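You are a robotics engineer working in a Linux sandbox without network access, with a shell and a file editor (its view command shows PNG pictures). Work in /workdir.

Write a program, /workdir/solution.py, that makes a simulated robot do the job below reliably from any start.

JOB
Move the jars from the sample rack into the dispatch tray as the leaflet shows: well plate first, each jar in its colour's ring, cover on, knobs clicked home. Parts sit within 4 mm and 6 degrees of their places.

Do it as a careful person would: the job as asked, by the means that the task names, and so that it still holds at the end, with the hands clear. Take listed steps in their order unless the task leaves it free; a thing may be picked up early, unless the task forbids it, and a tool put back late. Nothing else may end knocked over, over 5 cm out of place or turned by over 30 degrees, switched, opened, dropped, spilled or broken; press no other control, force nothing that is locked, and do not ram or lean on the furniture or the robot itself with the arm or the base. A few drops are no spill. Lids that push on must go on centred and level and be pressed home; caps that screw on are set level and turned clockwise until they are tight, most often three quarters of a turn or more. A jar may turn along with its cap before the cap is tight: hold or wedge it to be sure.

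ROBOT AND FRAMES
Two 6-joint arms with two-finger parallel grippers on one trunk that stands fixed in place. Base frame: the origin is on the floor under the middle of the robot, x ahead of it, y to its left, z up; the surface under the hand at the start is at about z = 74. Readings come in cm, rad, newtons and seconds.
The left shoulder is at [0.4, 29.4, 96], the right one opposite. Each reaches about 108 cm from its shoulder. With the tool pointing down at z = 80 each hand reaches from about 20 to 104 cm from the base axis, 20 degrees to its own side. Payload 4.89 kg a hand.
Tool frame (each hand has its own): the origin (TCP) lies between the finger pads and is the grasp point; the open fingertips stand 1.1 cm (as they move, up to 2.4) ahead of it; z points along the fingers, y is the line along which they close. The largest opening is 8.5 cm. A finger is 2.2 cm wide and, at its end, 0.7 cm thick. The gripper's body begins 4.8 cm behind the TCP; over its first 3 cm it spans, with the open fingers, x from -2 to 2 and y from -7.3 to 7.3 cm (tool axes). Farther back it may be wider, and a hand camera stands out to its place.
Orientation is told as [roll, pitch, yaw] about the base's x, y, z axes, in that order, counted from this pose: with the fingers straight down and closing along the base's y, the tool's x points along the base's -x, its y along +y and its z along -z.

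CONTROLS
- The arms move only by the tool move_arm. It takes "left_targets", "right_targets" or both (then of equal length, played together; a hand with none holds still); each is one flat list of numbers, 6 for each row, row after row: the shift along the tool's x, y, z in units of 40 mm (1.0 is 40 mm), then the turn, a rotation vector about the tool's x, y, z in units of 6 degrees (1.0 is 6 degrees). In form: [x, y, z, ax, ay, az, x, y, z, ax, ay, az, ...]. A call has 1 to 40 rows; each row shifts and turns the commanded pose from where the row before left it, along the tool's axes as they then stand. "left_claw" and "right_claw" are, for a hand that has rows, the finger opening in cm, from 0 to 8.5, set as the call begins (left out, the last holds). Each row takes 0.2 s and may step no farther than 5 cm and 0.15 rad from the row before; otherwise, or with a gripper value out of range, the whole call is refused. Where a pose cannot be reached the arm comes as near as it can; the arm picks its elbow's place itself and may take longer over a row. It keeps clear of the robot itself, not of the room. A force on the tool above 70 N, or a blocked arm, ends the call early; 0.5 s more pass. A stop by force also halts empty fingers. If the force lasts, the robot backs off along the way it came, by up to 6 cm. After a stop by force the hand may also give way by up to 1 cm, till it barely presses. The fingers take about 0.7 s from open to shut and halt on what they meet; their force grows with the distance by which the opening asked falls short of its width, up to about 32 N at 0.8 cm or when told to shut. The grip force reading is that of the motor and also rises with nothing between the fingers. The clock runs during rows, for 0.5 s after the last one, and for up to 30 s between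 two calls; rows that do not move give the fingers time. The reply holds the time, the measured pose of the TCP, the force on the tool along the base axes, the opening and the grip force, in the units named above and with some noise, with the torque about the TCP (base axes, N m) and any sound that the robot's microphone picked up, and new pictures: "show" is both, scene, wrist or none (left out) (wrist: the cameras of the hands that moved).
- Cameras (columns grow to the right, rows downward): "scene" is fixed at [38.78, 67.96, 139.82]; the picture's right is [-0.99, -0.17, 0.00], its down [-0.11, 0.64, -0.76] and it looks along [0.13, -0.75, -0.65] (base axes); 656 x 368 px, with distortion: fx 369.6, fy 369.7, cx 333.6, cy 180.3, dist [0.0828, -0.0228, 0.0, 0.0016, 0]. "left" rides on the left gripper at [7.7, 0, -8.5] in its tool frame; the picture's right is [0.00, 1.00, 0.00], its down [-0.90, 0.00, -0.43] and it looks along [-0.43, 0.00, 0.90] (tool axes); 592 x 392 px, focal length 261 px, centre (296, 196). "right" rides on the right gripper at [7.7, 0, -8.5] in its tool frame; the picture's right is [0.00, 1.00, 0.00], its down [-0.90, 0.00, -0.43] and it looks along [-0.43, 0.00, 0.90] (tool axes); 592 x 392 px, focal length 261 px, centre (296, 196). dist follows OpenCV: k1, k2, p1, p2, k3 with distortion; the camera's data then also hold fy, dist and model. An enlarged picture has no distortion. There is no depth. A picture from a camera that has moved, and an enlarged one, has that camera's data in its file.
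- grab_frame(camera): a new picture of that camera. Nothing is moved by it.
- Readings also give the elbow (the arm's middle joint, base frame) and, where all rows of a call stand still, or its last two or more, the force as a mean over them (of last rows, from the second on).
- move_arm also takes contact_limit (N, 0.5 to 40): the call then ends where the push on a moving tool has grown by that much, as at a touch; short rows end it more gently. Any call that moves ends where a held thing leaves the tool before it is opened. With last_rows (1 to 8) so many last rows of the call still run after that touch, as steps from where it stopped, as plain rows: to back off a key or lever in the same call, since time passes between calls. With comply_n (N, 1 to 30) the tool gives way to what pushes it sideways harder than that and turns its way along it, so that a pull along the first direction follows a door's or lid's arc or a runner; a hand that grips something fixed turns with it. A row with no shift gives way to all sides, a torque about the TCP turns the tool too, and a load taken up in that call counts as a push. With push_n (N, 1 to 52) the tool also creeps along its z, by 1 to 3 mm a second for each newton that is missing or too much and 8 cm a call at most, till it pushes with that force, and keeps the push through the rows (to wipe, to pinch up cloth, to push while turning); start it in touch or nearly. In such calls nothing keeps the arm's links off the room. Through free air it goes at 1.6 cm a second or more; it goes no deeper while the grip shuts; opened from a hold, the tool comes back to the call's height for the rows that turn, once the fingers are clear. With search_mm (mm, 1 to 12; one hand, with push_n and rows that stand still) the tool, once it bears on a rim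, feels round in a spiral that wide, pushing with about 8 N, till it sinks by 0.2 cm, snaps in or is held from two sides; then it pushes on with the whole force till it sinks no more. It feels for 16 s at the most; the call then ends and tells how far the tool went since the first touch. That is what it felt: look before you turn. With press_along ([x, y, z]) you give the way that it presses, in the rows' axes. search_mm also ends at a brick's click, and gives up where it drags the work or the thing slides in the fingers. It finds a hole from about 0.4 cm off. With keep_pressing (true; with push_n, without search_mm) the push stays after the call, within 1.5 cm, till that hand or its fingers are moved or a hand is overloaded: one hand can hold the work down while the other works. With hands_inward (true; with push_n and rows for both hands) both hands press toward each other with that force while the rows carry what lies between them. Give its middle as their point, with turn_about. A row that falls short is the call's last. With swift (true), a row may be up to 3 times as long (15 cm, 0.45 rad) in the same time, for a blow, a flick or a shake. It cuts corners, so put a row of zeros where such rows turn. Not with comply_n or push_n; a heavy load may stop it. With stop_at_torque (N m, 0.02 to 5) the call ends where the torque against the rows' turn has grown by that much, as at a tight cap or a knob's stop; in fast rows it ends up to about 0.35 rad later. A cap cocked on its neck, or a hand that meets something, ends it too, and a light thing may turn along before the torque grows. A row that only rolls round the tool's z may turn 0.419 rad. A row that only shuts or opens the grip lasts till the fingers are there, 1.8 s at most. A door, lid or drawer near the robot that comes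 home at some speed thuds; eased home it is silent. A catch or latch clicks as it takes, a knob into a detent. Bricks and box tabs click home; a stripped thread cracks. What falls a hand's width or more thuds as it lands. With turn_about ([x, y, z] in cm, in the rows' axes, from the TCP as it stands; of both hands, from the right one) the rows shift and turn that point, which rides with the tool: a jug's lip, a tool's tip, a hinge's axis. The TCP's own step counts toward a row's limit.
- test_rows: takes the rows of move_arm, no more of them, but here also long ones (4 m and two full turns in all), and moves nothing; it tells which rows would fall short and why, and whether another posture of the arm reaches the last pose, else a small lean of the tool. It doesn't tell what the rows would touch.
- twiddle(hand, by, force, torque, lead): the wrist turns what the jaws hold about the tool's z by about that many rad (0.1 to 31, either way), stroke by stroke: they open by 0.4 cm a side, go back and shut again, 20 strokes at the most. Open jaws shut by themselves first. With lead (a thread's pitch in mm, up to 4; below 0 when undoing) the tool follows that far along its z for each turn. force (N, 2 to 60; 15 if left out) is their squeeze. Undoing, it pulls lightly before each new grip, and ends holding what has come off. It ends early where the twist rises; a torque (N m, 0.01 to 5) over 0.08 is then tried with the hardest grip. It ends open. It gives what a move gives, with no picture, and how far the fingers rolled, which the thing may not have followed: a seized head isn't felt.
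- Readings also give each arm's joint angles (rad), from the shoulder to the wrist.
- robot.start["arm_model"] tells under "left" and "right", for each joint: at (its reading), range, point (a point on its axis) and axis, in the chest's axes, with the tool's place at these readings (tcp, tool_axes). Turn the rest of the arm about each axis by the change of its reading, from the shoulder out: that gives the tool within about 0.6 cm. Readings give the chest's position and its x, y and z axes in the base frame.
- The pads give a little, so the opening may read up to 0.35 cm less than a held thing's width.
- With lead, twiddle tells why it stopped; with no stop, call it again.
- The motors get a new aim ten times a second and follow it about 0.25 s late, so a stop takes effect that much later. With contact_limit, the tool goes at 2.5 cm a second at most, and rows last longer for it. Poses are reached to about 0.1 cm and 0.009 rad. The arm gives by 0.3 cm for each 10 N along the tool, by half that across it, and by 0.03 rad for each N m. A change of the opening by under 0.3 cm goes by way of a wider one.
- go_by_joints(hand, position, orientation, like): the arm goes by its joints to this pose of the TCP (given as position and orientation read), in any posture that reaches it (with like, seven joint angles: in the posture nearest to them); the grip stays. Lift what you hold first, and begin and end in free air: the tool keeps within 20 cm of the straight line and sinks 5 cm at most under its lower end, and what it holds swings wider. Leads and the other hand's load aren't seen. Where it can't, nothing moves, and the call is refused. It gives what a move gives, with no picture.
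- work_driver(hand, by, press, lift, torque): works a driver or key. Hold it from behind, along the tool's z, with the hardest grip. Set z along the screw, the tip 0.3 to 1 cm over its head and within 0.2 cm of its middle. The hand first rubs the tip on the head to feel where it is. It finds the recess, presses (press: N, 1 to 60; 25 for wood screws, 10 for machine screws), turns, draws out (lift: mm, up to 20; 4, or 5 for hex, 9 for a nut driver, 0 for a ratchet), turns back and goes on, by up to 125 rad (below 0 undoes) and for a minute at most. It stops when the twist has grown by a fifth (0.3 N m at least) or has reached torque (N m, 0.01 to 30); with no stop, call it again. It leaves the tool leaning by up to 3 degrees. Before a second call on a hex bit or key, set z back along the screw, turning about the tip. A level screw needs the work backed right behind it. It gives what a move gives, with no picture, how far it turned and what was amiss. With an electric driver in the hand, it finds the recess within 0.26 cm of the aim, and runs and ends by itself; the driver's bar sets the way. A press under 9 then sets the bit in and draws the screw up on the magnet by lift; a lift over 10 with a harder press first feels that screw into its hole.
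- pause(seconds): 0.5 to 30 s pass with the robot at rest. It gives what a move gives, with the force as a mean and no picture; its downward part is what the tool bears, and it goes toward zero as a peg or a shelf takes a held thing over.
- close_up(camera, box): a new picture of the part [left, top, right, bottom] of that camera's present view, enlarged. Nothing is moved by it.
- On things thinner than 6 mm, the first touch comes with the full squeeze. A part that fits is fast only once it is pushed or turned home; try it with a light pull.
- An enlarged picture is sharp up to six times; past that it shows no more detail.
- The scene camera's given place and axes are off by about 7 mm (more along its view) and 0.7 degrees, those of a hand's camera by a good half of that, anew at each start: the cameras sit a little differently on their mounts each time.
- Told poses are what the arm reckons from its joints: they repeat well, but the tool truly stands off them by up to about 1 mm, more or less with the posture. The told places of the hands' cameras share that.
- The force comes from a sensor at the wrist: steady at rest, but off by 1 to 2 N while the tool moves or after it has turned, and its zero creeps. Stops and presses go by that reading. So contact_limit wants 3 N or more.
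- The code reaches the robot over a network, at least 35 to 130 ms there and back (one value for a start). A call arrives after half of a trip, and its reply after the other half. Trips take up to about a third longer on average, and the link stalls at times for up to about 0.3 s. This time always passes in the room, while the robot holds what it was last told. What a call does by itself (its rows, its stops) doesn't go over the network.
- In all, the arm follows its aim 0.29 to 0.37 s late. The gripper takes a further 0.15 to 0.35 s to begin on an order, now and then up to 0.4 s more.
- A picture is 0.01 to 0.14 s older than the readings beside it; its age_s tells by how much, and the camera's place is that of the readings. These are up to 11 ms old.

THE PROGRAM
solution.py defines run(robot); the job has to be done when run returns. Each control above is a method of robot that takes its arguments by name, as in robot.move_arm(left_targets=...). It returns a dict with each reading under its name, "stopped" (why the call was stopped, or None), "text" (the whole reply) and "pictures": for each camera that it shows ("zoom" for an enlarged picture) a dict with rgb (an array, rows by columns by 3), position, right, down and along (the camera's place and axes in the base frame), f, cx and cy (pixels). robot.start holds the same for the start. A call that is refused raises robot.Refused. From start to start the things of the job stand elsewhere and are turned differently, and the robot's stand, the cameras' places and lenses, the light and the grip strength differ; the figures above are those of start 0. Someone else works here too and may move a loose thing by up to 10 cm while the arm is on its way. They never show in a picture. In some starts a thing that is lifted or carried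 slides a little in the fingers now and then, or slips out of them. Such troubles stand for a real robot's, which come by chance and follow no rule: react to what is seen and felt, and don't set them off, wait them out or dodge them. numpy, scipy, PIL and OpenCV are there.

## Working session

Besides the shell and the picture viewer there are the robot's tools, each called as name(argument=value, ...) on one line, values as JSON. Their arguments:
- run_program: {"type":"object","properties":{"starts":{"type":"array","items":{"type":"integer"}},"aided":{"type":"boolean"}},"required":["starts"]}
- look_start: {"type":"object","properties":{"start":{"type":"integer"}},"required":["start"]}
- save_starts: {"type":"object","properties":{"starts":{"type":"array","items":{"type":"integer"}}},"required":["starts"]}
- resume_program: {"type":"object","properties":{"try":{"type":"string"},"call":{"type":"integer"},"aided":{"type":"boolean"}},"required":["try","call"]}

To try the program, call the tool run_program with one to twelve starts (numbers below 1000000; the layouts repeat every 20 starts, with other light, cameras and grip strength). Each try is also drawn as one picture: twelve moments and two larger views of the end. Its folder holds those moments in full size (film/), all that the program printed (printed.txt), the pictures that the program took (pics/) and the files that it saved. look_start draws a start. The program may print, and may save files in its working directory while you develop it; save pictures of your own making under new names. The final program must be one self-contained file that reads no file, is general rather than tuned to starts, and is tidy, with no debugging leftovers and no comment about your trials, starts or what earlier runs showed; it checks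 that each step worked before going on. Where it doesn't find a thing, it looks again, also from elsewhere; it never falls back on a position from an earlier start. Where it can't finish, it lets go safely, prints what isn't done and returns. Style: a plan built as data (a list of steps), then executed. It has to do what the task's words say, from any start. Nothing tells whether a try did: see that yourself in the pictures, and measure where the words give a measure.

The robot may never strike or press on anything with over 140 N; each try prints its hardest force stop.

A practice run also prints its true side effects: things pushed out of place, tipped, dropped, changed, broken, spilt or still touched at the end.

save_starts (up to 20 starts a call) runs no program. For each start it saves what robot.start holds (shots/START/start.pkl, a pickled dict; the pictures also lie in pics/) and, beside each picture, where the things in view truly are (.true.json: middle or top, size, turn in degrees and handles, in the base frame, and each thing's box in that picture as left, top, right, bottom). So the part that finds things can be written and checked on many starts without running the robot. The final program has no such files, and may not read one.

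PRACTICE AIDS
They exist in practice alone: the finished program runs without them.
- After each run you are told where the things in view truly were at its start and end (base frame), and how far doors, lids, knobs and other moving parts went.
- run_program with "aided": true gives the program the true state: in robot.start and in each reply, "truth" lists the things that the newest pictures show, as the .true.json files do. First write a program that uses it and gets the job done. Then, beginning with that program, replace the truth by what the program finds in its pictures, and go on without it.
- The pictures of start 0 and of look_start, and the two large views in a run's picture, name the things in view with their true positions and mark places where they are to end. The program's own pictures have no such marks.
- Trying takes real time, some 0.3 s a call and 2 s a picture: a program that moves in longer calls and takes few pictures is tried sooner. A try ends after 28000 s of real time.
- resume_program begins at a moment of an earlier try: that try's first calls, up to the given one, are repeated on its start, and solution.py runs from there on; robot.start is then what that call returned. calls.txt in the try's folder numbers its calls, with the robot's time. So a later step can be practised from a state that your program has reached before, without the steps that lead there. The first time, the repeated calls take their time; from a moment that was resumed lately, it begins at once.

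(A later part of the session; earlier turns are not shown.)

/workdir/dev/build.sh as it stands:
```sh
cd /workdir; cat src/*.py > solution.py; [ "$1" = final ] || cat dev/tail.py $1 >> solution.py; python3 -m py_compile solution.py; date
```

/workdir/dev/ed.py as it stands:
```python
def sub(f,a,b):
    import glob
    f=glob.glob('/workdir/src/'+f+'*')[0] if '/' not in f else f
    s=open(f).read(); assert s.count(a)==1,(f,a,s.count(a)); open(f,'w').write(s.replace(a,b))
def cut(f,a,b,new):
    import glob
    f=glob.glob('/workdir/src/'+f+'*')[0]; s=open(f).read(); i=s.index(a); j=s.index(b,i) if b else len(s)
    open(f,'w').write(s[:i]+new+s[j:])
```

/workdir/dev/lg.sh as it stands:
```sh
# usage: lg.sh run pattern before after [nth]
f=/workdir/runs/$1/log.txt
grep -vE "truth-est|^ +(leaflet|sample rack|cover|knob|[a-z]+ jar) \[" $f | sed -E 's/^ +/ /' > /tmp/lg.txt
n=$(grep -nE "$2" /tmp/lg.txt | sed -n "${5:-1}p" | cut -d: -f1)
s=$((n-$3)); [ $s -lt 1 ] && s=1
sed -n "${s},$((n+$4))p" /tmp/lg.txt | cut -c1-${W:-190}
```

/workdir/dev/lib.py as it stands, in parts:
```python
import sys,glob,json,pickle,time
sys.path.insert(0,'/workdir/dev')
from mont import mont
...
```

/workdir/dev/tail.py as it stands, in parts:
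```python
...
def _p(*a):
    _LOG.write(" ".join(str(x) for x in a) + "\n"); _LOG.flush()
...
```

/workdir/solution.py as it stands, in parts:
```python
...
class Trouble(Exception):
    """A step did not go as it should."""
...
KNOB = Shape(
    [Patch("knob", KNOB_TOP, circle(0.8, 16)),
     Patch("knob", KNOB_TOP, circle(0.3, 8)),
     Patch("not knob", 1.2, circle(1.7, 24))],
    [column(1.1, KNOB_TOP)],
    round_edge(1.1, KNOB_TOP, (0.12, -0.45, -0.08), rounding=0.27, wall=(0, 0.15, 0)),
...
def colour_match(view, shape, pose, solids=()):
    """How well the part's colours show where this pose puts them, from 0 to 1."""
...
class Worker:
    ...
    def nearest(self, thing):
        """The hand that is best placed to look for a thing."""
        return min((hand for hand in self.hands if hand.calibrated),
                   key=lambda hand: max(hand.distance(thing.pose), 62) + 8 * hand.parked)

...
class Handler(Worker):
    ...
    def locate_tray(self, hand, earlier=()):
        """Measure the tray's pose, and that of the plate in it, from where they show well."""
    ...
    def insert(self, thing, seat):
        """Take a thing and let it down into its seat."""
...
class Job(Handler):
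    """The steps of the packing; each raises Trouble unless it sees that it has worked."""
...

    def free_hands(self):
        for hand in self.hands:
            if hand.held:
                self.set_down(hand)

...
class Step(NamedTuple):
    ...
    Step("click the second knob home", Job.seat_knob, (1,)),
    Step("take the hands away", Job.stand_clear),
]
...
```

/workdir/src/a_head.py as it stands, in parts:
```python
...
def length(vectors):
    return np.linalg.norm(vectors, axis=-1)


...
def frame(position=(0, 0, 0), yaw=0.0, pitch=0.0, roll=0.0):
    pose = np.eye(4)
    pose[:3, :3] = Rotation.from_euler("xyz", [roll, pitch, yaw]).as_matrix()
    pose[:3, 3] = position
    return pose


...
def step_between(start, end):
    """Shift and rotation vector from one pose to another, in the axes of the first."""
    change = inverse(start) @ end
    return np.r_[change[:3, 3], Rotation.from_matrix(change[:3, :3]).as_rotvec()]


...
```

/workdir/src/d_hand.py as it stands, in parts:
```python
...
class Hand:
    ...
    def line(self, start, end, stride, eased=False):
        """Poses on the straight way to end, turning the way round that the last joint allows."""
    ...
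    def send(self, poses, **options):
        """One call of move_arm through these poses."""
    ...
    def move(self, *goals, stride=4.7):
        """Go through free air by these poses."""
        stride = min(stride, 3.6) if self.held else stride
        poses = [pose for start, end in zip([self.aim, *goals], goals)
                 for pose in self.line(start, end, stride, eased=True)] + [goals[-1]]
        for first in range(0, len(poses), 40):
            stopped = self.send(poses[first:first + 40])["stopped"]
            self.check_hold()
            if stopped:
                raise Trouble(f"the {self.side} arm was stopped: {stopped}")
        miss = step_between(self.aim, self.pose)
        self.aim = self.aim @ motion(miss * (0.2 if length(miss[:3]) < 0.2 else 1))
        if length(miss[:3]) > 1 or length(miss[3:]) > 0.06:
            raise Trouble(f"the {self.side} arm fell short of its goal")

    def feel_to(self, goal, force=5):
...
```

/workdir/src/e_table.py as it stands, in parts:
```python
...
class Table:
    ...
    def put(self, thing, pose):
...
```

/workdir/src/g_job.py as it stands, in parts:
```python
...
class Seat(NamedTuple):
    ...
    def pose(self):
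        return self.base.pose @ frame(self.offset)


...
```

View /workdir/view/a.png

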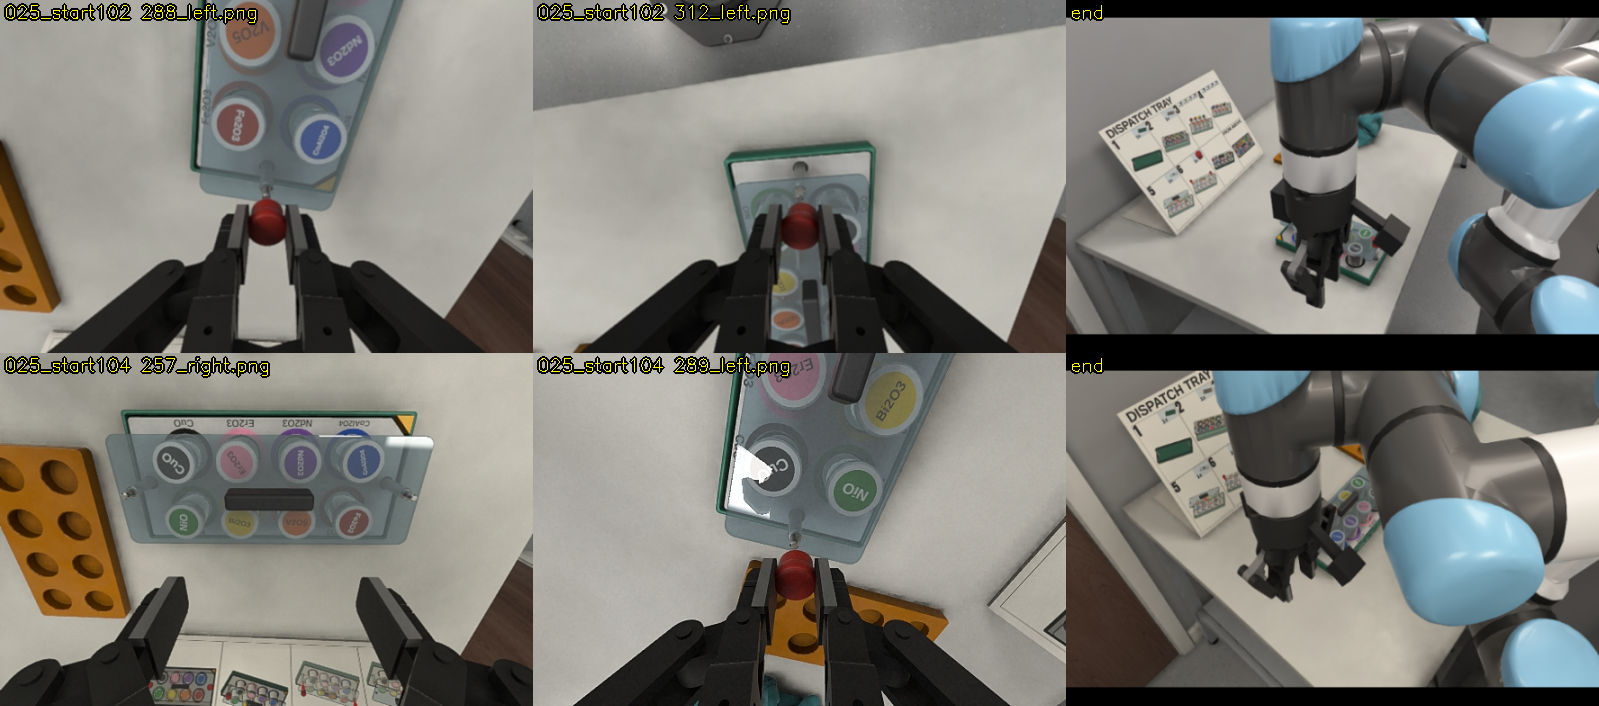

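run_program(starts=[102,103,66,21], aided=true)

```text
start 102: the program ran to its end; ended at 289 s after 161 calls; force stops 0; side effects: none; picture: runs/026_start102/film.png
truly, at the start (base frame, cm): dispatch tray middle [52.7, 20.6, 77.6], turned 177.0 degrees; well plate middle [76.9, 38.6, 74.7], turned 3.0 degrees; red powder jar middle [63.2, -13.8, 76.6], turned -33.0 degrees; orange powder jar middle [74.1, 11.0, 76.6], turned -41.0 degrees; yellow powder jar middle [84.8, -7.2, 77.0], turned 1.0 degrees; green powder jar middle [103.3, -13.3, 76.6], turned 141.0 degrees; blue powder jar middle [47.7, -11.9, 76.6], turned 156.0 degrees; purple powder jar middle [79.3, -7.2, 77.0], turned -22.0 degrees; pink powder jar middle [73.8, -12.7, 77.0], turned -137.0 degrees; black powder jar middle [92.4, -14.4, 76.6], turned 136.0 degrees; jar cover middle [83.9, 12.9, 75.3], turned -87.0 degrees; press knob middle [63.9, 10.0, 74.9], turned -91.0 degrees; press knob middle [54.2, -7.2, 74.9], turned 48.0 degrees; sample rack middle [76.5, -10.0, 74.8], turned 0.0 degrees; teal t-shirt middle [71.9, -33.6, 78.6], its own corners (two of the hem, then the upper outer ends) [[81.7, -37.9, 74.2], [78.5, -36.0, 74.1], [81.5, -29.6, 77.1], [81.5, -31.1, 74.4]], the middle of its top edge [66.0, -31.5, 81.9], 12% lying open
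truly, at the end (base frame, cm): dispatch tray middle [52.7, 20.6, 77.6], turned 177.0 degrees; well plate middle [68.0, 39.7, 74.7], turned 2.0 degrees; red powder jar middle [63.2, -13.8, 76.6], turned -33.0 degrees; orange powder jar middle [74.1, 11.0, 76.6], turned -41.0 degrees; green powder jar middle [103.3, -13.3, 76.6], turned 141.0 degrees; blue powder jar middle [47.7, -11.9, 76.6], turned 156.0 degrees; pink powder jar middle [73.8, -12.7, 77.0], turned -137.0 degrees; black powder jar middle [92.4, -14.4, 76.6], turned 136.0 degrees; jar cover middle [83.9, 12.9, 75.3], turned -87.0 degrees; press knob middle [63.9, 10.0, 74.9], turned -91.0 degrees; press knob middle [54.2, -7.2, 74.9], turned 48.0 degrees; leaflet middle [102.2, 14.4, 87.3], turned -88.0 degrees
- 4.56/0 4.56/0 4.56/0 LOST - 4.56/0 4.56/0 4.56/0 4.56/0 4.56/0 4.56/0
cpu 49 s, 43 pictures, 199 MB

start 103: the program ran to its end; ended at 315 s after 175 calls; force stops 0; side effects: none; picture: runs/026_start103/film.png
truly, at the start (base frame, cm): dispatch tray middle [52.5, 18.0, 77.6], turned -90.0 degrees; well plate middle [59.4, 41.4, 74.7], turned 3.0 degrees; red powder jar middle [38.7, 16.6, 76.6], turned -108.0 degrees; orange powder jar middle [62.4, -16.0, 76.6], turned 169.0 degrees; yellow powder jar middle [70.3, -1.0, 77.0], turned -1.0 degrees; green powder jar middle [33.3, -0.3, 76.6], turned -103.0 degrees; blue powder jar middle [81.9, -7.9, 76.6], turned 127.0 degrees; purple powder jar middle [49.9, -13.9, 76.6], turned -66.0 degrees; pink powder jar middle [41.2, -6.8, 76.6], turned 4.0 degrees; black powder jar middle [39.9, 6.0, 76.6], turned -125.0 degrees; jar cover middle [68.3, 19.1, 75.3], turned -95.0 degrees; press knob middle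 [35.4, -9.1, 74.9], turned -93.0 degrees; press knob middle [41.4, -0.6, 74.9], turned 46.0 degrees; teal t-shirt middle [56.9, -28.6, 78.6], its own corners (two of the hem, then the upper outer ends) [[66.7, -32.9, 74.2], [63.5, -31.0, 74.1], [66.5, -24.6, 77.1], [66.5, -26.1, 74.4]], the middle of its top edge [51.0, -26.5, 81.9], 12% lying open; sample rack middle [62.0, -3.4, 74.8], turned -2.0 degrees; leaflet middle [86.4, 19.9, 87.3], turned -88.0 degrees
truly, at the end (base frame, cm): dispatch tray middle [52.5, 18.0, 77.6], turned -90.0 degrees; well plate middle [53.6, 44.8, 74.7], turned 4.0 degrees; red powder jar middle [38.7, 16.6, 76.6], turned -108.0 degrees; orange powder jar middle [62.4, -16.0, 76.6], turned 169.0 degrees; yellow powder jar middle [70.3, -1.0, 77.0], turned -1.0 degrees; blue powder jar middle [81.9, -7.9, 76.6], turned 127.0 degrees; purple powder jar middle [49.9, -13.9, 76.6], turned -66.0 degrees; pink powder jar middle [41.2, -6.8, 76.6], turned 4.0 degrees; black powder jar middle [39.9, 6.0, 76.6], turned -125.0 degrees; jar cover middle [68.3, 19.1, 75.3], turned -95.0 degrees; press knob middle [35.4, -9.1, 74.9], turned -93.0 degrees; leaflet middle [86.4, 19.9, 87.3], turned -88.0 degrees; teal t-shirt middle [56.9, -28.6, 78.6], its own corners (two of the hem, then the upper outer ends) [[66.7, -32.9, 74.2], [63.5, -31.0, 74.1], [66.5, -24.6, 77.1], [66.5, -26.1, 74.4]], the middle of its top edge [51.0, -26.5, 81.9], 12% lying open
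- 4.56/0 4.56/0 4.56/0 4.56/0 4.56/0 4.56/0 4.56/0 4.56/0 4.56/0 4.56/0 4.56/0
cpu 52 s, 46 pictures, 208 MB

start 66: the program ran to its end; ended at 313 s after 180 calls; force stops 0; side effects: none; picture: runs/026_start66/film.png
truly, at the start (base frame, cm): dispatch tray middle [53.8, 6.6, 77.6], turned -93.0 degrees; well plate middle [59.8, 31.9, 74.7], turned -8.0 degrees; red powder jar middle [59.9, -22.9, 76.6], turned -6.0 degrees; orange powder jar middle [83.5, -18.3, 76.6], turned 79.0 degrees; yellow powder jar middle [41.6, -26.9, 76.6], turned 14.0 degrees; green powder jar middle [39.3, -15.6, 76.6], turned -98.0 degrees; blue powder jar middle [69.8, -17.7, 77.0], turned -91.0 degrees; purple powder jar middle [64.3, -12.2, 77.0], turned -22.0 degrees; pink powder jar middle [70.2, -25.4, 76.6], turned 35.0 degrees; black powder jar middle [32.6, 6.4, 76.6], turned 21.0 degrees; jar cover middle [67.5, 8.0, 75.3], turned -90.0 degrees; press knob middle [39.2, -6.1, 74.9], turned -179.0 degrees; press knob middle [40.6, 3.0, 74.9], turned -43.0 degrees; teal t-shirt middle [56.9, -38.6, 78.6], its own corners (two of the hem, then the upper outer ends) [[66.7, -42.9, 74.2], [63.5, -41.0, 74.1], [66.6, -34.6, 77.1], [66.5, -36.0, 74.4]], the middle of its top edge [51.0, -36.4, 81.9], 12% lying open; sample rack middle [61.5, -15.0, 74.8], turned 0.0 degrees; leaflet middle [86.6, 12.7, 87.3], turned -92.0 degrees
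truly, at the end (base frame, cm): dispatch tray middle [53.8, 6.6, 77.6], turned -93.0 degrees; well plate middle [61.9, 31.7, 74.7], turned -8.0 degrees; red powder jar middle [59.9, -22.9, 76.6], turned -6.0 degrees; orange powder jar middle [83.5, -18.3, 76.6], turned 79.0 degrees; yellow powder jar middle [41.6, -26.9, 76.6], turned 14.0 degrees; green powder jar middle [39.3, -15.6, 76.6], turned -98.0 degrees; blue powder jar middle [69.8, -17.7, 77.0], turned -91.0 degrees; purple powder jar middle [64.3, -12.2, 77.0], turned -22.0 degrees; pink powder jar middle [70.2, -25.4, 76.6], turned 35.0 degrees; black powder jar middle [32.6, 6.4, 76.6], turned 21.0 degrees; jar cover middle [67.5, 8.0, 75.3], turned -90.0 degrees; press knob middle [39.2, -6.1, 74.9], turned -179.0 degrees; press knob middle [40.6, 3.0, 74.9], turned -43.0 degrees; leaflet middle [86.6, 12.7, 87.3], turned -92.0 degrees; teal t-shirt middle [56.9, -38.6, 78.6], its own corners (two of the hem, then the upper outer ends) [[66.7, -42.9, 74.2], [63.5, -41.0, 74.1], [66.6, -34.6, 77.1], [66.5, -36.0, 74.4]], the middle of its top edge [51.0, -36.4, 81.9], 12% lying open
4.55/0 4.55/0 4.55/0 4.55/0 4.55/0 4.55/0 4.55/0 4.55/0 4.55/0 4.55/0 4.55/0 4.55/0
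cpu 52 s, 46 pictures, 216 MB

start 21: the program ran to its end; ended at 310 s after 166 calls; force stops 0; side effects: none; picture: runs/026_start21/film.png
truly, at the start (base frame, cm): dispatch tray middle [63.3, 23.2, 77.6], turned -87.0 degrees; well plate middle [65.8, 47.7, 74.7], turned 5.0 degrees; red powder jar middle [49.1, 27.5, 76.6], turned 174.0 degrees; orange powder jar middle [56.1, -8.5, 76.6], turned -38.0 degrees; yellow powder jar middle [79.8, 2.8, 77.0], turned 1.0 degrees; green powder jar middle [86.8, 2.0, 76.6], turned -131.0 degrees; blue powder jar middle [76.0, -9.1, 76.6], turned 58.0 degrees; purple powder jar middle [94.2, -6.1, 76.6], turned -21.0 degrees; pink powder jar middle [50.7, 14.6, 76.6], turned 95.0 degrees; black powder jar middle [42.8, 5.2, 76.6], turned -61.0 degrees; jar cover middle [77.5, 23.0, 75.3], turned -90.0 degrees; press knob middle [48.3, 4.6, 74.9], turned -75.0 degrees; press knob middle [47.3, -9.4, 74.9], turned -142.0 degrees; teal t-shirt middle [66.9, -23.6, 78.6], its own corners (two of the hem, then the upper outer ends) [[76.7, -27.9, 74.2], [73.5, -26.0, 74.1], [76.5, -19.6, 77.1], [76.5, -21.1, 74.4]], the middle of its top edge [61.0, -21.5, 81.9], 12% lying open; sample rack middle [71.5, 0.0, 74.8], turned 0.0 degrees
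truly, at the end (base frame, cm): dispatch tray middle [63.3, 23.2, 77.6], turned -87.0 degrees; well plate middle [67.6, 47.2, 74.7], turned 5.0 degrees; red powder jar middle [49.1, 27.5, 76.6], turned 174.0 degrees; orange powder jar middle [56.1, -8.5, 76.6], turned -38.0 degrees; yellow powder jar middle [79.8, 2.8, 77.0], turned 1.0 degrees; green powder jar middle [86.8, 2.0, 76.6], turned -131.0 degrees; blue powder jar middle [76.0, -9.1, 76.6], turned 58.0 degrees; pink powder jar middle [50.7, 14.6, 76.6], turned 95.0 degrees; black powder jar middle [42.8, 5.2, 76.6], turned -61.0 degrees; jar cover middle [77.5, 23.0, 75.3], turned -90.0 degrees; press knob middle [48.3, 4.6, 74.9], turned -75.0 degrees; press knob middle [47.3, -9.4, 74.9], turned -142.0 degrees; leaflet middle [95.1, 32.1, 87.3], turned -86.0 degrees
4.56/0 4.56/0 4.56/0 4.56/0 4.56/0 LOST - 4.56/0 4.56/0 4.56/0 4.56/0 4.56/0
cpu 54 s, 43 pictures, 211 MB
```

```bash
cd /workdir && cat > /tmp/e7.py <<'EOF'
import sys; sys.path.insert(0,'/workdir/dev')
from ed import *
sub('g_','''    def free_hands(self):''','''    def check_knobs(self):
        hand, views, unseen = self.nearest(self.table.tray), [], self.table.knobs
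        for _ in range(3):
            views.append(self.locate_tray(hand, views))
            unseen = [knob for knob in unseen if colour_match(views[-1], KNOB, knob.pose) < 0.7]
            if not unseen:
                return
        raise Trouble("a knob is not seen on its post")

    def free_hands(self):''')
sub('h_','''    Step("take the hands away"''','''    Step("see both knobs on their posts", Job.check_knobs),
    Step("take the hands away"''')
EOF
python3 /tmp/e7.py && bash dev/build.sh final && cp solution.py /tmp/final_v2.py; for r in 026_start102 026_start103; do grep -E "^ *! " runs/$r/log.txt | head -3; done; W=200 bash dev/lg.sh 026_start102 "^ ?! " 14 2
```

```text
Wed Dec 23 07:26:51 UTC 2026
! pick the fingers met something above the well plate
    ! look_at the left arm was stopped: stopped in row 1 (left hand): the held thing left the tool; the commanded pose is now the measured one
  ! find_leaning the left arm was stopped: stopped in row 1 (left hand): the held thing left the tool; the commanded pose is now the measured one
! pick the fingers met something above the well plate
> take_stock ((view#5,view#7,view#9,view#11,view#13),(leaflet,dispatch tray,cover,sample rack,red jar,orange jar,yellow jar,green jar,blue jar,purple jar,pink jar,black jar,knob,knob))
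< take_stock  -> (leaflet,dispatch tray,cover,sample rack,red jar,orange jar,yellow jar,green jar,blue jar,purple jar,pink jar,knob,knob)
> pick (left,well plate)
 #24 t76.2 left 2 {'left_claw': 6.5} [77.36, 38.75, 100.06] [-0.002, 0.0, 2.88] F [-1.1, -5.9, -3.1] w 6.53 0.0  
 > approach (left,well plate)
 < grasp_for (left,well plate) -> ([76.86 38.70 2.42 | r0.0 p0.0 y139.3],1.14)
 #25 t78.8 left 9  [76.9, 38.64, 83.53] [0.002, 0.0, 2.428] F [-1.3, -5.5, -2.5] w 6.53 0.0  
 fit view#26 Fit([76.86 38.68 -0.00 | r-0.0 p-0.0 y3.2] sup 1.00 shown 0.95 doubt 0.010) moved [-0.   -0.02 -0.   -0.   -0.    0.  ]
 bestfit view#26 Fit([76.86 38.68 -0.00 | r-0.0 p-0.0 y3.2] sup 1.00 shown 0.95 doubt 0.010) moved [-0.   -0.02 -0.   -0.   -0.    0.  ]
 < grasp_for (left,well plate) -> ([76.86 38.68 2.42 | r-0.0 p0.0 y139.3],0.09)
 #27 t81.0 left 6  [76.89, 38.62, 78.58] [0.002, 0.0, 2.428] F [-0.6, -6.1, -2.8] w 6.53 0.1  
 TRUE well plate [67.0, 38.6, 74.7] yaw 3.0 tilt 0 in tool [-7.46  6.48  3.89]
 < approach  -> [76.86 38.68 2.42 | r-0.0 p0.0 y139.3]
 #28 t82.8 left 6 {'contact_limit': 5} [76.9, 38.61, 77.1] [0.0, 0.0, 2.428] F [-1.0, -0.3, 2.0] w 6.53 0.1 STOP stopped in row 6 (left hand): the force on the tool changed by as much as was asked 
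! pick the fingers met something above the well plate
> pick (left,well plate)
 > approach (left,well plate)
```

```bash
cd /workdir && cat > dev/x5.py <<'EOF'
_lu = Job.line_up
_todo = {"well plate": (2, 8), "red jar": (3, 8), "green jar": (-1.5, 2.6), "cover": (3, 7), "knob": (4, 6)}
def _lu2(s, hand, seat):
    goal = _lu(s, hand, seat); d = _todo.pop(hand.held.name, None)
    if d:
        k = 1 if s.table.leaflet.pose[0, 3] < 80 else 0.55
        M = frame((d[0] * k, d[1] * k, 0)); _p("FAKE MOVE", d, k)
        s.table.put(s.table.tray, M @ s.table.tray.pose); goal = M @ goal
    return goal
Job.line_up = _lu2
EOF
bash dev/build.sh dev/x5.py
```

```text
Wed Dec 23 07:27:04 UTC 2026
```

run_program(starts=[63,79], aided=true)

```text
start 63: the program ran to its end; ended at 303 s after 115 calls; force stops 0; side effects: jt red is still touched; picture: runs/027_start63/film.png
truly, at the start (base frame, cm): dispatch tray middle [52.5, 18.0, 77.6], turned -90.0 degrees; well plate middle [59.4, 41.4, 74.7], turned 3.0 degrees; red powder jar middle [38.7, 16.6, 76.6], turned -108.0 degrees; orange powder jar middle [62.4, -16.0, 76.6], turned 169.0 degrees; yellow powder jar middle [70.3, -1.0, 77.0], turned -1.0 degrees; green powder jar middle [33.3, -0.3, 76.6], turned -103.0 degrees; blue powder jar middle [81.9, -7.9, 76.6], turned 127.0 degrees; purple powder jar middle [49.9, -13.9, 76.6], turned -66.0 degrees; pink powder jar middle [41.2, -6.8, 76.6], turned 4.0 degrees; black powder jar middle [39.9, 6.0, 76.6], turned -125.0 degrees; jar cover middle [68.3, 19.1, 75.3], turned -95.0 degrees; press knob middle [35.4, -9.1, 74.9], turned -93.0 degrees; press knob middle [41.4, -0.6, 74.9], turned 46.0 degrees; teal t-shirt middle [56.9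, -28.6, 78.6], its own corners (two of the hem, then the upper outer ends) [[66.7, -32.9, 74.2], [63.5, -31.0, 74.1], [66.5, -24.6, 77.1], [66.5, -26.1, 74.4]], the middle of its top edge [51.0, -26.5, 81.9], 12% lying open; sample rack middle [62.0, -3.4, 74.8], turned -2.0 degrees; leaflet middle [86.4, 19.9, 87.3], turned -88.0 degrees
truly, at the end (base frame, cm): dispatch tray middle [52.3, 17.6, 77.6], turned -89.0 degrees; well plate middle [52.4, 17.6, 75.4], turned -89.0 degrees; red powder jar middle [56.5, 31.0, 100.6], turned -37.0 degrees; orange powder jar middle [62.4, -16.0, 76.6], turned 169.0 degrees; yellow powder jar middle [70.3, -1.0, 77.0], turned -1.0 degrees; green powder jar middle [33.3, -0.3, 76.6], turned -103.0 degrees; blue powder jar middle [81.9, -7.9, 76.6], turned 127.0 degrees; purple powder jar middle [49.9, -13.9, 76.6], turned -66.0 degrees; pink powder jar middle [41.2, -6.8, 76.6], turned 4.0 degrees; black powder jar middle [39.9, 6.0, 76.6], turned -125.0 degrees; jar cover middle [68.3, 19.1, 75.3], turned -95.0 degrees; press knob middle [41.4, -0.6, 74.9], turned 46.0 degrees; leaflet middle [86.4, 19.9, 87.3], turned -88.0 degrees; sample rack middle [62.0, -3.4, 74.8], turned -2.0 degrees
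truly, parts that move: door lever turns from 0 (shut) to 40 (open) degrees: -0 at the start, -0 to -0 on the way, -0 at the end
While trying to set the well plate into the tray: the well plate did not go home.
While trying to set the red jar into its ring: the right arm fell short of its goal.
While trying to set the red jar into its ring: the right arm fell short of its goal.
While trying to set the red jar into its ring: the right arm fell short of its goal.
While trying to set the red jar into its ring: the right arm fell short of its goal.
While trying to set the red jar into its ring: the right arm fell short of its goal.
While trying to set the red jar into its ring: the right arm fell short of its goal.
While trying to set the red jar into its ring: the right arm fell short of its goal.
While trying to set the red jar into its ring: the right arm fell short of its goal.
While trying to take the hands away: the right arm fell short of its goal.
While trying to take the hands away: the right arm fell short of its goal.
While trying to take the hands away: the right arm fell short of its goal.
While trying to take the hands away: the right arm fell short of its goal.
While trying to take the hands away: the right arm fell short of its goal.
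While trying to take the hands away: the right arm fell short of its goal.
While trying to take the hands away: the right arm fell short of its goal.
While trying to take the hands away: the right arm fell short of its goal.
Not done: set the red jar into its ring; set the orange jar into its ring; set the yellow jar into its ring; s
cpu 73 s, 38 pictures, 219 MB

start 79: the program ran to its end; ended at 265 s after 112 calls; force stops 0; side effects: jt red is still touched; picture: runs/027_start79/film.png
truly, at the start (base frame, cm): dispatch tray middle [57.9, 20.0, 77.6], turned -92.0 degrees; well plate middle [53.7, 43.6, 74.7], turned -1.0 degrees; red powder jar middle [39.8, 20.4, 76.6], turned -52.0 degrees; orange powder jar middle [71.5, -15.0, 76.6], turned -75.0 degrees; yellow powder jar middle [81.4, -14.3, 76.6], turned 88.0 degrees; green powder jar middle [62.2, -12.6, 76.6], turned 134.0 degrees; blue powder jar middle [82.6, -7.7, 76.6], turned 96.0 degrees; purple powder jar middle [69.3, -2.2, 77.0], turned -22.0 degrees; pink powder jar middle [39.2, 4.9, 76.6], turned -149.0 degrees; black powder jar middle [46.1, -1.0, 76.6], turned -42.0 degrees; jar cover middle [72.7, 16.6, 75.3], turned -94.0 degrees; press knob middle [46.7, 5.2, 74.9], turned 114.0 degrees; press knob middle [48.4, -9.5, 74.9], turned 107.0 degrees; teal t-shirt middle [61.9, -28.6, 78.6], its own corners (two of the hem, then the upper outer ends) [[71.7, -32.9, 74.2], [68.5, -31.0, 74.1], [71.5, -24.6, 77.1], [71.5, -26.1, 74.4]], the middle of its top edge [56.0, -26.5, 81.9], 12% lying open; sample rack middle [66.5, -5.0, 74.8], turned 0.0 degrees; leaflet middle [91.5, 19.2, 87.3], turned -92.0 degrees
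truly, at the end (base frame, cm): dispatch tray middle [57.9, 20.0, 77.6], turned -92.0 degrees; well plate middle [57.9, 20.1, 75.4], turned -92.0 degrees; red powder jar middle [60.3, 28.4, 100.7], turned 17.0 degrees; orange powder jar middle [71.5, -15.0, 76.6], turned -75.0 degrees; green powder jar middle [62.2, -12.6, 76.6], turned 134.0 degrees; blue powder jar middle [82.6, -7.7, 76.6], turned 96.0 degrees; purple powder jar middle [69.3, -2.2, 77.0], turned -22.0 degrees; pink powder jar middle [39.2, 4.9, 76.6], turned -149.0 degrees; black powder jar middle [46.1, -1.0, 76.6], turned -42.0 degrees; jar cover middle [72.7, 16.6, 75.3], turned -94.0 degrees; press knob middle [46.7, 5.2, 74.9], turned 114.0 degrees; press knob middle [48.4, -9.5, 74.9], turned 107.0 degrees; leaflet middle [91.5, 19.2, 87.3], turned -92.0 degrees; sample rack middle [66.5, -5.0, 74.8], turned 0.0 degrees
While trying to set the well plate into the tray: the well plate did not go home.
While trying to set the red jar into its ring: the right arm fell short of its goal.
While trying to set the red jar into its ring: the right arm fell short of its goal.
While trying to set the red jar into its ring: the right arm fell short of its goal.
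While trying to set the red jar into its ring: the right arm fell short of its goal.
While trying to set the red jar into its ring: the right arm fell short of its goal.
While trying to set the red jar into its ring: the right arm fell short of its goal.
While trying to set the red jar into its ring: the right arm fell short of its goal.
While trying to set the red jar into its ring: the right arm fell short of its goal.
While trying to take the hands away: the right arm fell short of its goal.
While trying to take the hands away: the right arm fell short of its goal.
While trying to take the hands away: the right arm fell short of its goal.
While trying to take the hands away: the right arm fell short of its goal.
While trying to take the hands away: the right arm fell short of its goal.
While trying to take the hands away: the right arm fell short of its goal.
While trying to take the hands away: the right arm fell short of its goal.
While trying to take the hands away: the right arm fell short of its goal.
Not done: set the red jar into its ring; set the orange jar into its ring; set the yellow jar into its ring; s
cpu 68 s, 38 pictures, 219 MB
```

```bash
cd /workdir && for r in 027_start63 027_start79; do echo "=== $r"; sed -n '/== set the red jar/,$p' runs/$r/log.txt | grep -E "#[0-9]+ t|^ *[>!] |FAKE|attitude|PRINT" | sed -E 's/^ +//' | sed -n '14,62p' | cut -c1-150; done
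```

```text
=== 027_start63
> check_grip (right)
FAKE MOVE (3, 8) 1
#100 t282.4 right 13  [57.78, 32.84, 88.17] [0.005, -0.005, 1.928] F [-2.6, 0.5, 0.7] w 3.51 34.7  ['right hand out of reach, approached as far as the
! insert the right arm fell short of its goal
PRINT While trying to set the red jar into its ring: the right arm fell short of its goal.
> set_down (right)
#101 t283.9 right 21  [57.61, 32.73, 89.95] [-0.003, -0.007, 1.929] F [-2.6, 0.6, 0.0] w 3.51 34.6  ['right hand out of reach, approached as far as th
! set_down the right arm fell short of its goal
PRINT While trying to set the red jar into its ring: the right arm fell short of its goal.
> set_down (right)
#102 t285.3 right 22  [57.5, 32.47, 91.7] [-0.007, -0.011, 1.929] F [-2.8, 0.4, -0.3] w 3.51 35.0  ['right hand out of reach, approached as far as the
! set_down the right arm fell short of its goal
PRINT While trying to set the red jar into its ring: the right arm fell short of its goal.
> set_down (right)
#103 t286.7 right 23  [57.41, 32.39, 92.67] [-0.012, -0.012, 1.929] F [-2.7, 1.0, 0.0] w 3.51 34.5  ['right hand out of reach, approached as far as th
! set_down the right arm fell short of its goal
PRINT While trying to set the red jar into its ring: the right arm fell short of its goal.
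> set_down (right)
#104 t288.0 right 23  [57.35, 32.25, 93.61] [-0.014, -0.014, 1.929] F [-2.5, 1.0, 0.3] w 3.51 34.5  ['right hand out of reach, approached as far as th
! set_down the right arm fell short of its goal
PRINT While trying to set the red jar into its ring: the right arm fell short of its goal.
> set_down (right)
#105 t289.4 right 23  [57.19, 32.14, 94.52] [-0.017, -0.016, 1.929] F [-2.8, 0.4, 0.5] w 3.51 35.3  ['right hand out of reach, approached as far as th
! set_down the right arm fell short of its goal
PRINT While trying to set the red jar into its ring: the right arm fell short of its goal.
> set_down (right)
#106 t290.8 right 24  [57.19, 32.0, 95.43] [-0.023, -0.018, 1.928] F [-2.7, 0.9, 0.1] w 3.51 34.4  ['right hand out of reach, approached as far as the
! set_down the right arm fell short of its goal
PRINT While trying to set the red jar into its ring: the right arm fell short of its goal.
> set_down (right)
#107 t292.1 right 24  [57.11, 31.93, 96.26] [-0.026, -0.021, 1.929] F [-2.4, 0.8, 0.4] w 3.51 34.4  ['right hand out of reach, approached as far as th
! set_down the right arm fell short of its goal
PRINT While trying to set the red jar into its ring: the right arm fell short of its goal.
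> set_down (right)
#108 t293.5 right 24  [56.94, 31.8, 97.11] [-0.028, -0.023, 1.93] F [-2.8, 0.7, -0.1] w 3.51 34.8  ['right hand out of reach, approached as far as the
! set_down the right arm fell short of its goal
PRINT While trying to take the hands away: the right arm fell short of its goal.
> set_down (right)
#109 t294.8 right 25  [56.92, 31.64, 97.98] [-0.035, -0.025, 1.931] F [-2.4, 0.7, 0.3] w 3.51 34.5  ['right hand out of reach, approached as far as th
! set_down the right arm fell short of its goal
PRINT While trying to take the hands away: the right arm fell short of its goal.
> set_down (right)
#110 t296.2 right 25  [56.84, 31.57, 98.77] [-0.038, -0.026, 1.93] F [-2.7, 0.7, -0.3] w 3.51 34.6  ['right hand out of reach, approached as far as th
! set_down the right arm fell short of its goal
PRINT While trying to take the hands away: the right arm fell short of its goal.
> set_down (right)
#111 t297.4 right 25  [56.66, 31.39, 99.66] [-0.04, -0.028, 1.93] F [-2.6, 0.7, 0.2] w 3.51 34.7  ['right hand out of reach, approached as far as the 
! set_down the right arm fell short of its goal
PRINT While trying to take the hands away: the right arm fell short of its goal.
=== 027_start79
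> check_grip (right)
FAKE MOVE (3, 8) 0.55
#97 t243.7 right 10  [61.58, 30.19, 88.4] [-0.005, -0.003, 1.89] F [1.6, 1.3, -0.6] w 3.56 27.0  ['right hand out of reach, approached as far as the a
! insert the right arm fell short of its goal
PRINT While trying to set the red jar into its ring: the right arm fell short of its goal.
> set_down (right)
#98 t245.2 right 22  [61.44, 30.03, 90.19] [-0.01, -0.005, 1.89] F [1.9, 1.0, -0.6] w 3.56 26.2  ['right hand out of reach, approached as far as the a
! set_down the right arm fell short of its goal
PRINT While trying to set the red jar into its ring: the right arm fell short of its goal.
> set_down (right)
#99 t246.7 right 23  [61.3, 29.81, 91.91] [-0.014, -0.009, 1.89] F [2.0, 1.1, -0.7] w 3.56 26.9  ['right hand out of reach, approached as far as the a
! set_down the right arm fell short of its goal
PRINT While trying to set the red jar into its ring: the right arm fell short of its goal.
> set_down (right)
#100 t248.0 right 24  [61.22, 29.71, 92.91] [-0.019, -0.011, 1.89] F [1.7, 1.1, -0.9] w 3.56 26.5  ['right hand out of reach, approached as far as the
! set_down the right arm fell short of its goal
PRINT While trying to set the red jar into its ring: the right arm fell short of its goal.
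> set_down (right)
#101 t249.3 right 24  [61.13, 29.63, 93.89] [-0.025, -0.014, 1.89] F [1.6, 0.9, -0.8] w 3.56 26.1  ['right hand out of reach, approached as far as the
! set_down the right arm fell short of its goal
PRINT While trying to set the red jar into its ring: the right arm fell short of its goal.
> set_down (right)
#102 t250.9 right 24  [61.0, 29.49, 94.8] [-0.026, -0.016, 1.89] F [1.6, 1.2, -0.6] w 3.56 26.7  ['right hand out of reach, approached as far as the a
! set_down the right arm fell short of its goal
PRINT While trying to set the red jar into its ring: the right arm fell short of its goal.
> set_down (right)
#103 t252.3 right 25  [60.96, 29.34, 95.56] [-0.03, -0.018, 1.89] F [1.7, 1.3, -0.4] w 3.56 26.6  ['right hand out of reach, approached as far as the 
! set_down the right arm fell short of its goal
PRINT While trying to set the red jar into its ring: the right arm fell short of its goal.
> set_down (right)
#104 t253.6 right 25  [60.86, 29.27, 96.51] [-0.033, -0.019, 1.89] F [1.6, 0.8, -0.4] w 3.56 26.1  ['right hand out of reach, approached as far as the
! set_down the right arm fell short of its goal
PRINT While trying to set the red jar into its ring: the right arm fell short of its goal.
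> set_down (right)
#105 t254.9 right 25  [60.72, 29.15, 97.36] [-0.037, -0.023, 1.89] F [1.8, 0.9, -0.9] w 3.56 26.4  ['right hand out of reach, approached as far as the
! set_down the right arm fell short of its goal
PRINT While trying to take the hands away: the right arm fell short of its goal.
> set_down (right)
#106 t256.3 right 26  [60.73, 29.0, 98.15] [-0.04, -0.024, 1.89] F [1.5, 0.9, -0.7] w 3.56 26.4  ['right hand out of reach, approached as far as the a
! set_down the right arm fell short of its goal
PRINT While trying to take the hands away: the right arm fell short of its goal.
> set_down (right)
#107 t257.7 right 26  [60.63, 28.96, 99.01] [-0.046, -0.029, 1.89] F [1.4, 1.1, -1.0] w 3.56 26.7  ['right hand out of reach, approached as far as the
! set_down the right arm fell short of its goal
PRINT While trying to take the hands away: the right arm fell short of its goal.
> set_down (right)
#108 t259.1 right 26  [60.5, 28.75, 99.92] [-0.049, -0.031, 1.89] F [1.3, 1.3, -1.4] w 3.56 26.3  ['right hand out of reach, approached as far as the 
! set_down the right arm fell short of its goal
PRINT While trying to take the hands away: the right arm fell short of its goal.
```

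View /workdir/runs/027_start79/film.png

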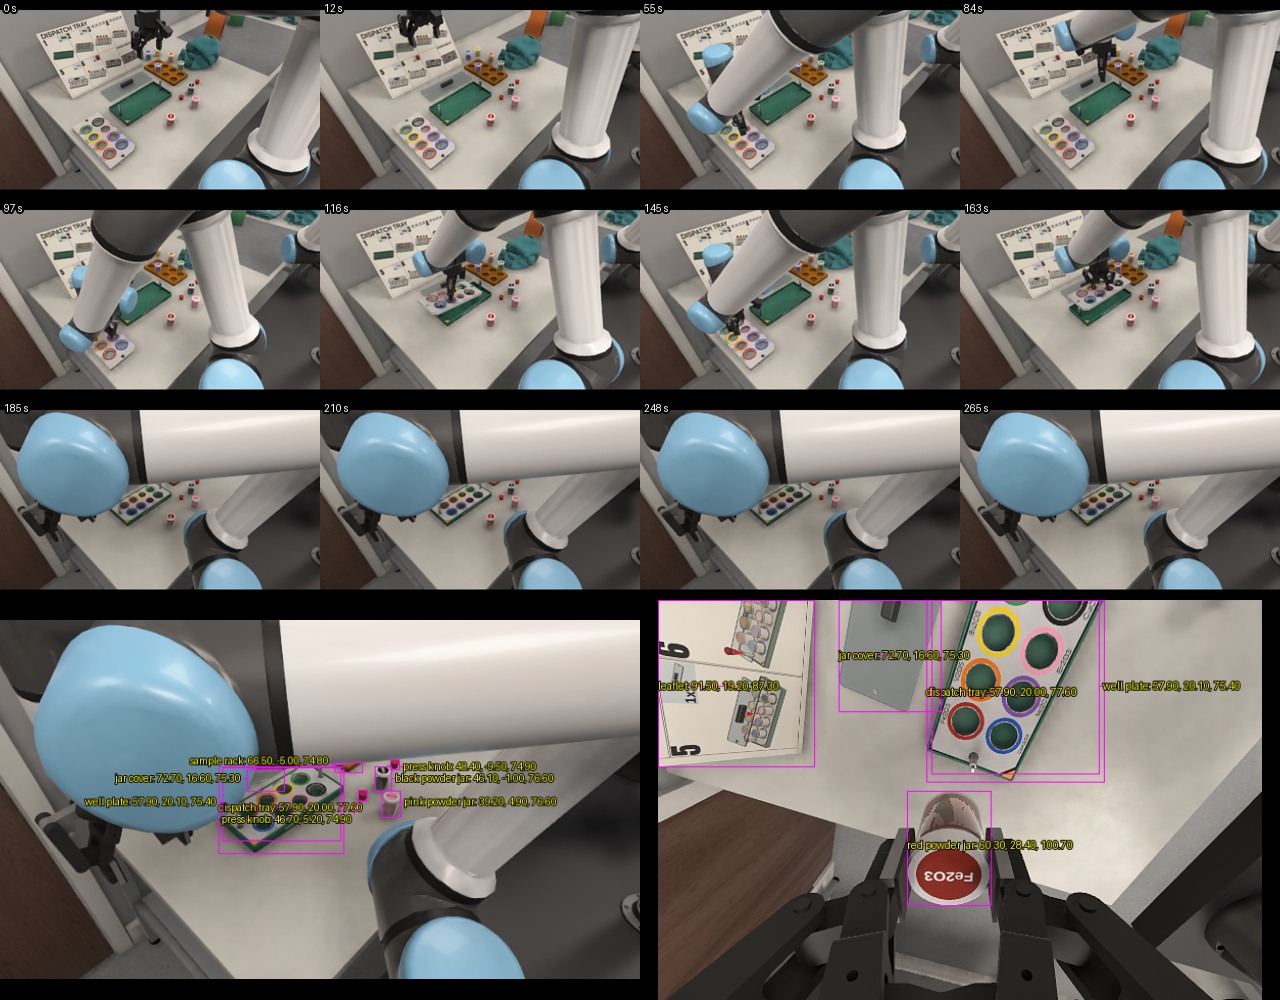

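```bash
cd /workdir && cat > /tmp/e8.py <<'EOF'
import sys; sys.path.insert(0,'/workdir/dev')
from ed import *
sub('d_','''        poses = [pose for start, end in zip([self.aim, *goals], goals)
                 for pose in self.line(start, end, stride, eased=True)] + [goals[-1]]
''','''        origin = self.aim
        poses = [pose for start, end in zip([origin, *goals], goals)
                 for pose in self.line(start, end, stride, eased=True)] + [goals[-1]]
''')
sub('d_','''            raise Trouble(f"the {self.side} arm fell short of its goal")
''','''            self.back_off([origin, *poses])
            raise Trouble(f"the {self.side} arm fell short of its goal")

    def back_off(self, way):
        """Go a little back along the way that has led to the edge of the arm's reach."""
        reached = np.argmin([length(step_between(pose, self.pose)) for pose in way])
        self.send(self.line(self.aim, way[max(reached - 3, 0)], 2))
''')
EOF
python3 /tmp/e8.py; sed -i 's/"red jar": (3, 8), "green jar"/"red jar": (3, 8), "yellow jar": (8, 1), "black jar": (-8, 0), "green jar"/; s/k = 1 if s.table.leaflet.pose\[0, 3\] < 80 else 0.55/k = 1 if s.table.leaflet.pose[0, 3] < 80 else -0.55/' dev/x5.py; bash dev/build.sh dev/x5.py
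```

```text
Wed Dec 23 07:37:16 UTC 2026
```

run_program(starts=[63,79], aided=true)

```text
start 63: the program ran to its end; ended at 734 s after 320 calls; force stops 0; side effects: none; picture: runs/028_start63/film.png
truly, at the start (base frame, cm): dispatch tray middle [52.5, 18.0, 77.6], turned -90.0 degrees; well plate middle [59.4, 41.4, 74.7], turned 3.0 degrees; red powder jar middle [38.7, 16.6, 76.6], turned -108.0 degrees; orange powder jar middle [62.4, -16.0, 76.6], turned 169.0 degrees; yellow powder jar middle [70.3, -1.0, 77.0], turned -1.0 degrees; green powder jar middle [33.3, -0.3, 76.6], turned -103.0 degrees; blue powder jar middle [81.9, -7.9, 76.6], turned 127.0 degrees; purple powder jar middle [49.9, -13.9, 76.6], turned -66.0 degrees; pink powder jar middle [41.2, -6.8, 76.6], turned 4.0 degrees; black powder jar middle [39.9, 6.0, 76.6], turned -125.0 degrees; jar cover middle [68.3, 19.1, 75.3], turned -95.0 degrees; press knob middle [35.4, -9.1, 74.9], turned -93.0 degrees; press knob middle [41.4, -0.6, 74.9], turned 46.0 degrees; teal t-shirt middle [56.9, -28.6, 78.6], its own corners (two of the hem, then the upper outer ends) [[66.7, -32.9, 74.2], [63.5, -31.0, 74.1], [66.5, -24.6, 77.1], [66.5, -26.1, 74.4]], the middle of its top edge [51.0, -26.5, 81.9], 12% lying open; sample rack middle [62.0, -3.4, 74.8], turned -2.0 degrees; leaflet middle [86.4, 19.9, 87.3], turned -88.0 degrees
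truly, at the end (base frame, cm): dispatch tray middle [53.9, 20.3, 77.6], turned -92.0 degrees; well plate middle [54.1, 20.4, 75.4], turned -92.0 degrees; red powder jar middle [57.0, 27.9, 77.3], turned -19.0 degrees; orange powder jar middle [56.8, 22.7, 77.3], turned -170.0 degrees; yellow powder jar middle [57.2, 18.3, 77.7], turned -77.0 degrees; green powder jar middle [35.9, 15.0, 75.7], turned -25.0 degrees; blue powder jar middle [81.9, -7.9, 76.6], turned 127.0 degrees; purple powder jar middle [49.9, -13.9, 76.6], turned -66.0 degrees; pink powder jar middle [41.2, -6.8, 76.6], turned 4.0 degrees; black powder jar middle [39.9, 6.0, 76.6], turned -125.0 degrees; jar cover middle [68.3, 19.1, 75.3], turned -95.0 degrees; press knob middle [35.4, -9.1, 74.9], turned -93.0 degrees; press knob middle [41.4, -0.6, 74.9], turned 46.0 degrees
truly, parts that move: door lever turns from 0 (shut) to 40 (open) degrees: -0 at the start, -0 to -0 on the way, -0 at the end
While trying to set the well plate into the tray: the well plate did not go home.
While trying to set the red jar into its ring: the right arm fell short of its goal.
While trying to set the yellow jar into its ring: the yellow jar is not seen in its place.
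While trying to set the green jar into its ring: the green jar is not seen in the fingers.
While trying to set the green jar into its ring: not found: green jar.
While trying to set the green jar into its ring: the right arm fell short of its goal.
While trying to set the green jar into its ring: the right arm fell short of its goal.
While trying to set the green jar into its ring: the right arm fell short of its goal.
While trying to set the green jar into its ring: the right arm fell short of its goal.
While trying to set the green jar into its ring: the right arm fell short of its goal.
While trying to set the green jar into its ring: the right arm fell short of its goal.
Not done: set the green jar into its ring; set the blue jar into its ring; set the purple jar into its ring; s
cpu 115 s, 127 pictures, 348 MB

start 79: the program ran to its end; ended at 1014 s after 477 calls; force stops 0; side effects: none; picture: runs/028_start79/film.png
truly, at the start (base frame, cm): dispatch tray middle [57.9, 20.0, 77.6], turned -92.0 degrees; well plate middle [53.7, 43.6, 74.7], turned -1.0 degrees; red powder jar middle [39.8, 20.4, 76.6], turned -52.0 degrees; orange powder jar middle [71.5, -15.0, 76.6], turned -75.0 degrees; yellow powder jar middle [81.4, -14.3, 76.6], turned 88.0 degrees; green powder jar middle [62.2, -12.6, 76.6], turned 134.0 degrees; blue powder jar middle [82.6, -7.7, 76.6], turned 96.0 degrees; purple powder jar middle [69.3, -2.2, 77.0], turned -22.0 degrees; pink powder jar middle [39.2, 4.9, 76.6], turned -149.0 degrees; black powder jar middle [46.1, -1.0, 76.6], turned -42.0 degrees; jar cover middle [72.7, 16.6, 75.3], turned -94.0 degrees; press knob middle [46.7, 5.2, 74.9], turned 114.0 degrees; press knob middle [48.4, -9.5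, 74.9], turned 107.0 degrees; teal t-shirt middle [61.9, -28.6, 78.6], its own corners (two of the hem, then the upper outer ends) [[71.7, -32.9, 74.2], [68.5, -31.0, 74.1], [71.5, -24.6, 77.1], [71.5, -26.1, 74.4]], the middle of its top edge [56.0, -26.5, 81.9], 12% lying open; sample rack middle [66.5, -5.0, 74.8], turned 0.0 degrees; leaflet middle [91.5, 19.2, 87.3], turned -92.0 degrees
truly, at the end (base frame, cm): dispatch tray middle [57.9, 20.2, 77.6], turned -92.0 degrees; well plate middle [58.0, 20.2, 75.4], turned -92.0 degrees; red powder jar middle [61.0, 28.0, 77.3], turned 28.0 degrees; orange powder jar middle [60.7, 22.7, 77.3], turned -78.0 degrees; yellow powder jar middle [60.7, 17.7, 77.3], turned 117.0 degrees; green powder jar middle [60.4, 12.4, 77.3], turned -63.0 degrees; blue powder jar middle [55.5, 28.1, 77.3], turned 79.0 degrees; purple powder jar middle [55.3, 23.1, 77.3], turned 3.0 degrees; pink powder jar middle [55.1, 17.8, 77.3], turned -121.0 degrees; black powder jar middle [55.0, 12.6, 77.3], turned -23.0 degrees; jar cover middle [58.0, 20.1, 81.2], turned -92.0 degrees; press knob middle [58.2, 32.1, 81.2], turned 78.0 degrees; press knob middle [57.5, 8.3, 81.2], turned 155.0 degrees
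While trying to set the well plate into the tray: the well plate did not go home.
While trying to set the red jar into its ring: the red jar did not go home.
While trying to set the yellow jar into its ring: the yellow jar did not go home.
While trying to set the green jar into its ring: the green jar did not go home.
While trying to set the black jar into its ring: the left arm fell short of its goal.
While trying to set the black jar into its ring: the left arm fell short of its goal.
While trying to put the cover on: the cover did not go home.
While trying to click the first knob home: the knob does not click home.
The tray is packed.
cpu 132 s, 174 pictures, 305 MB
```

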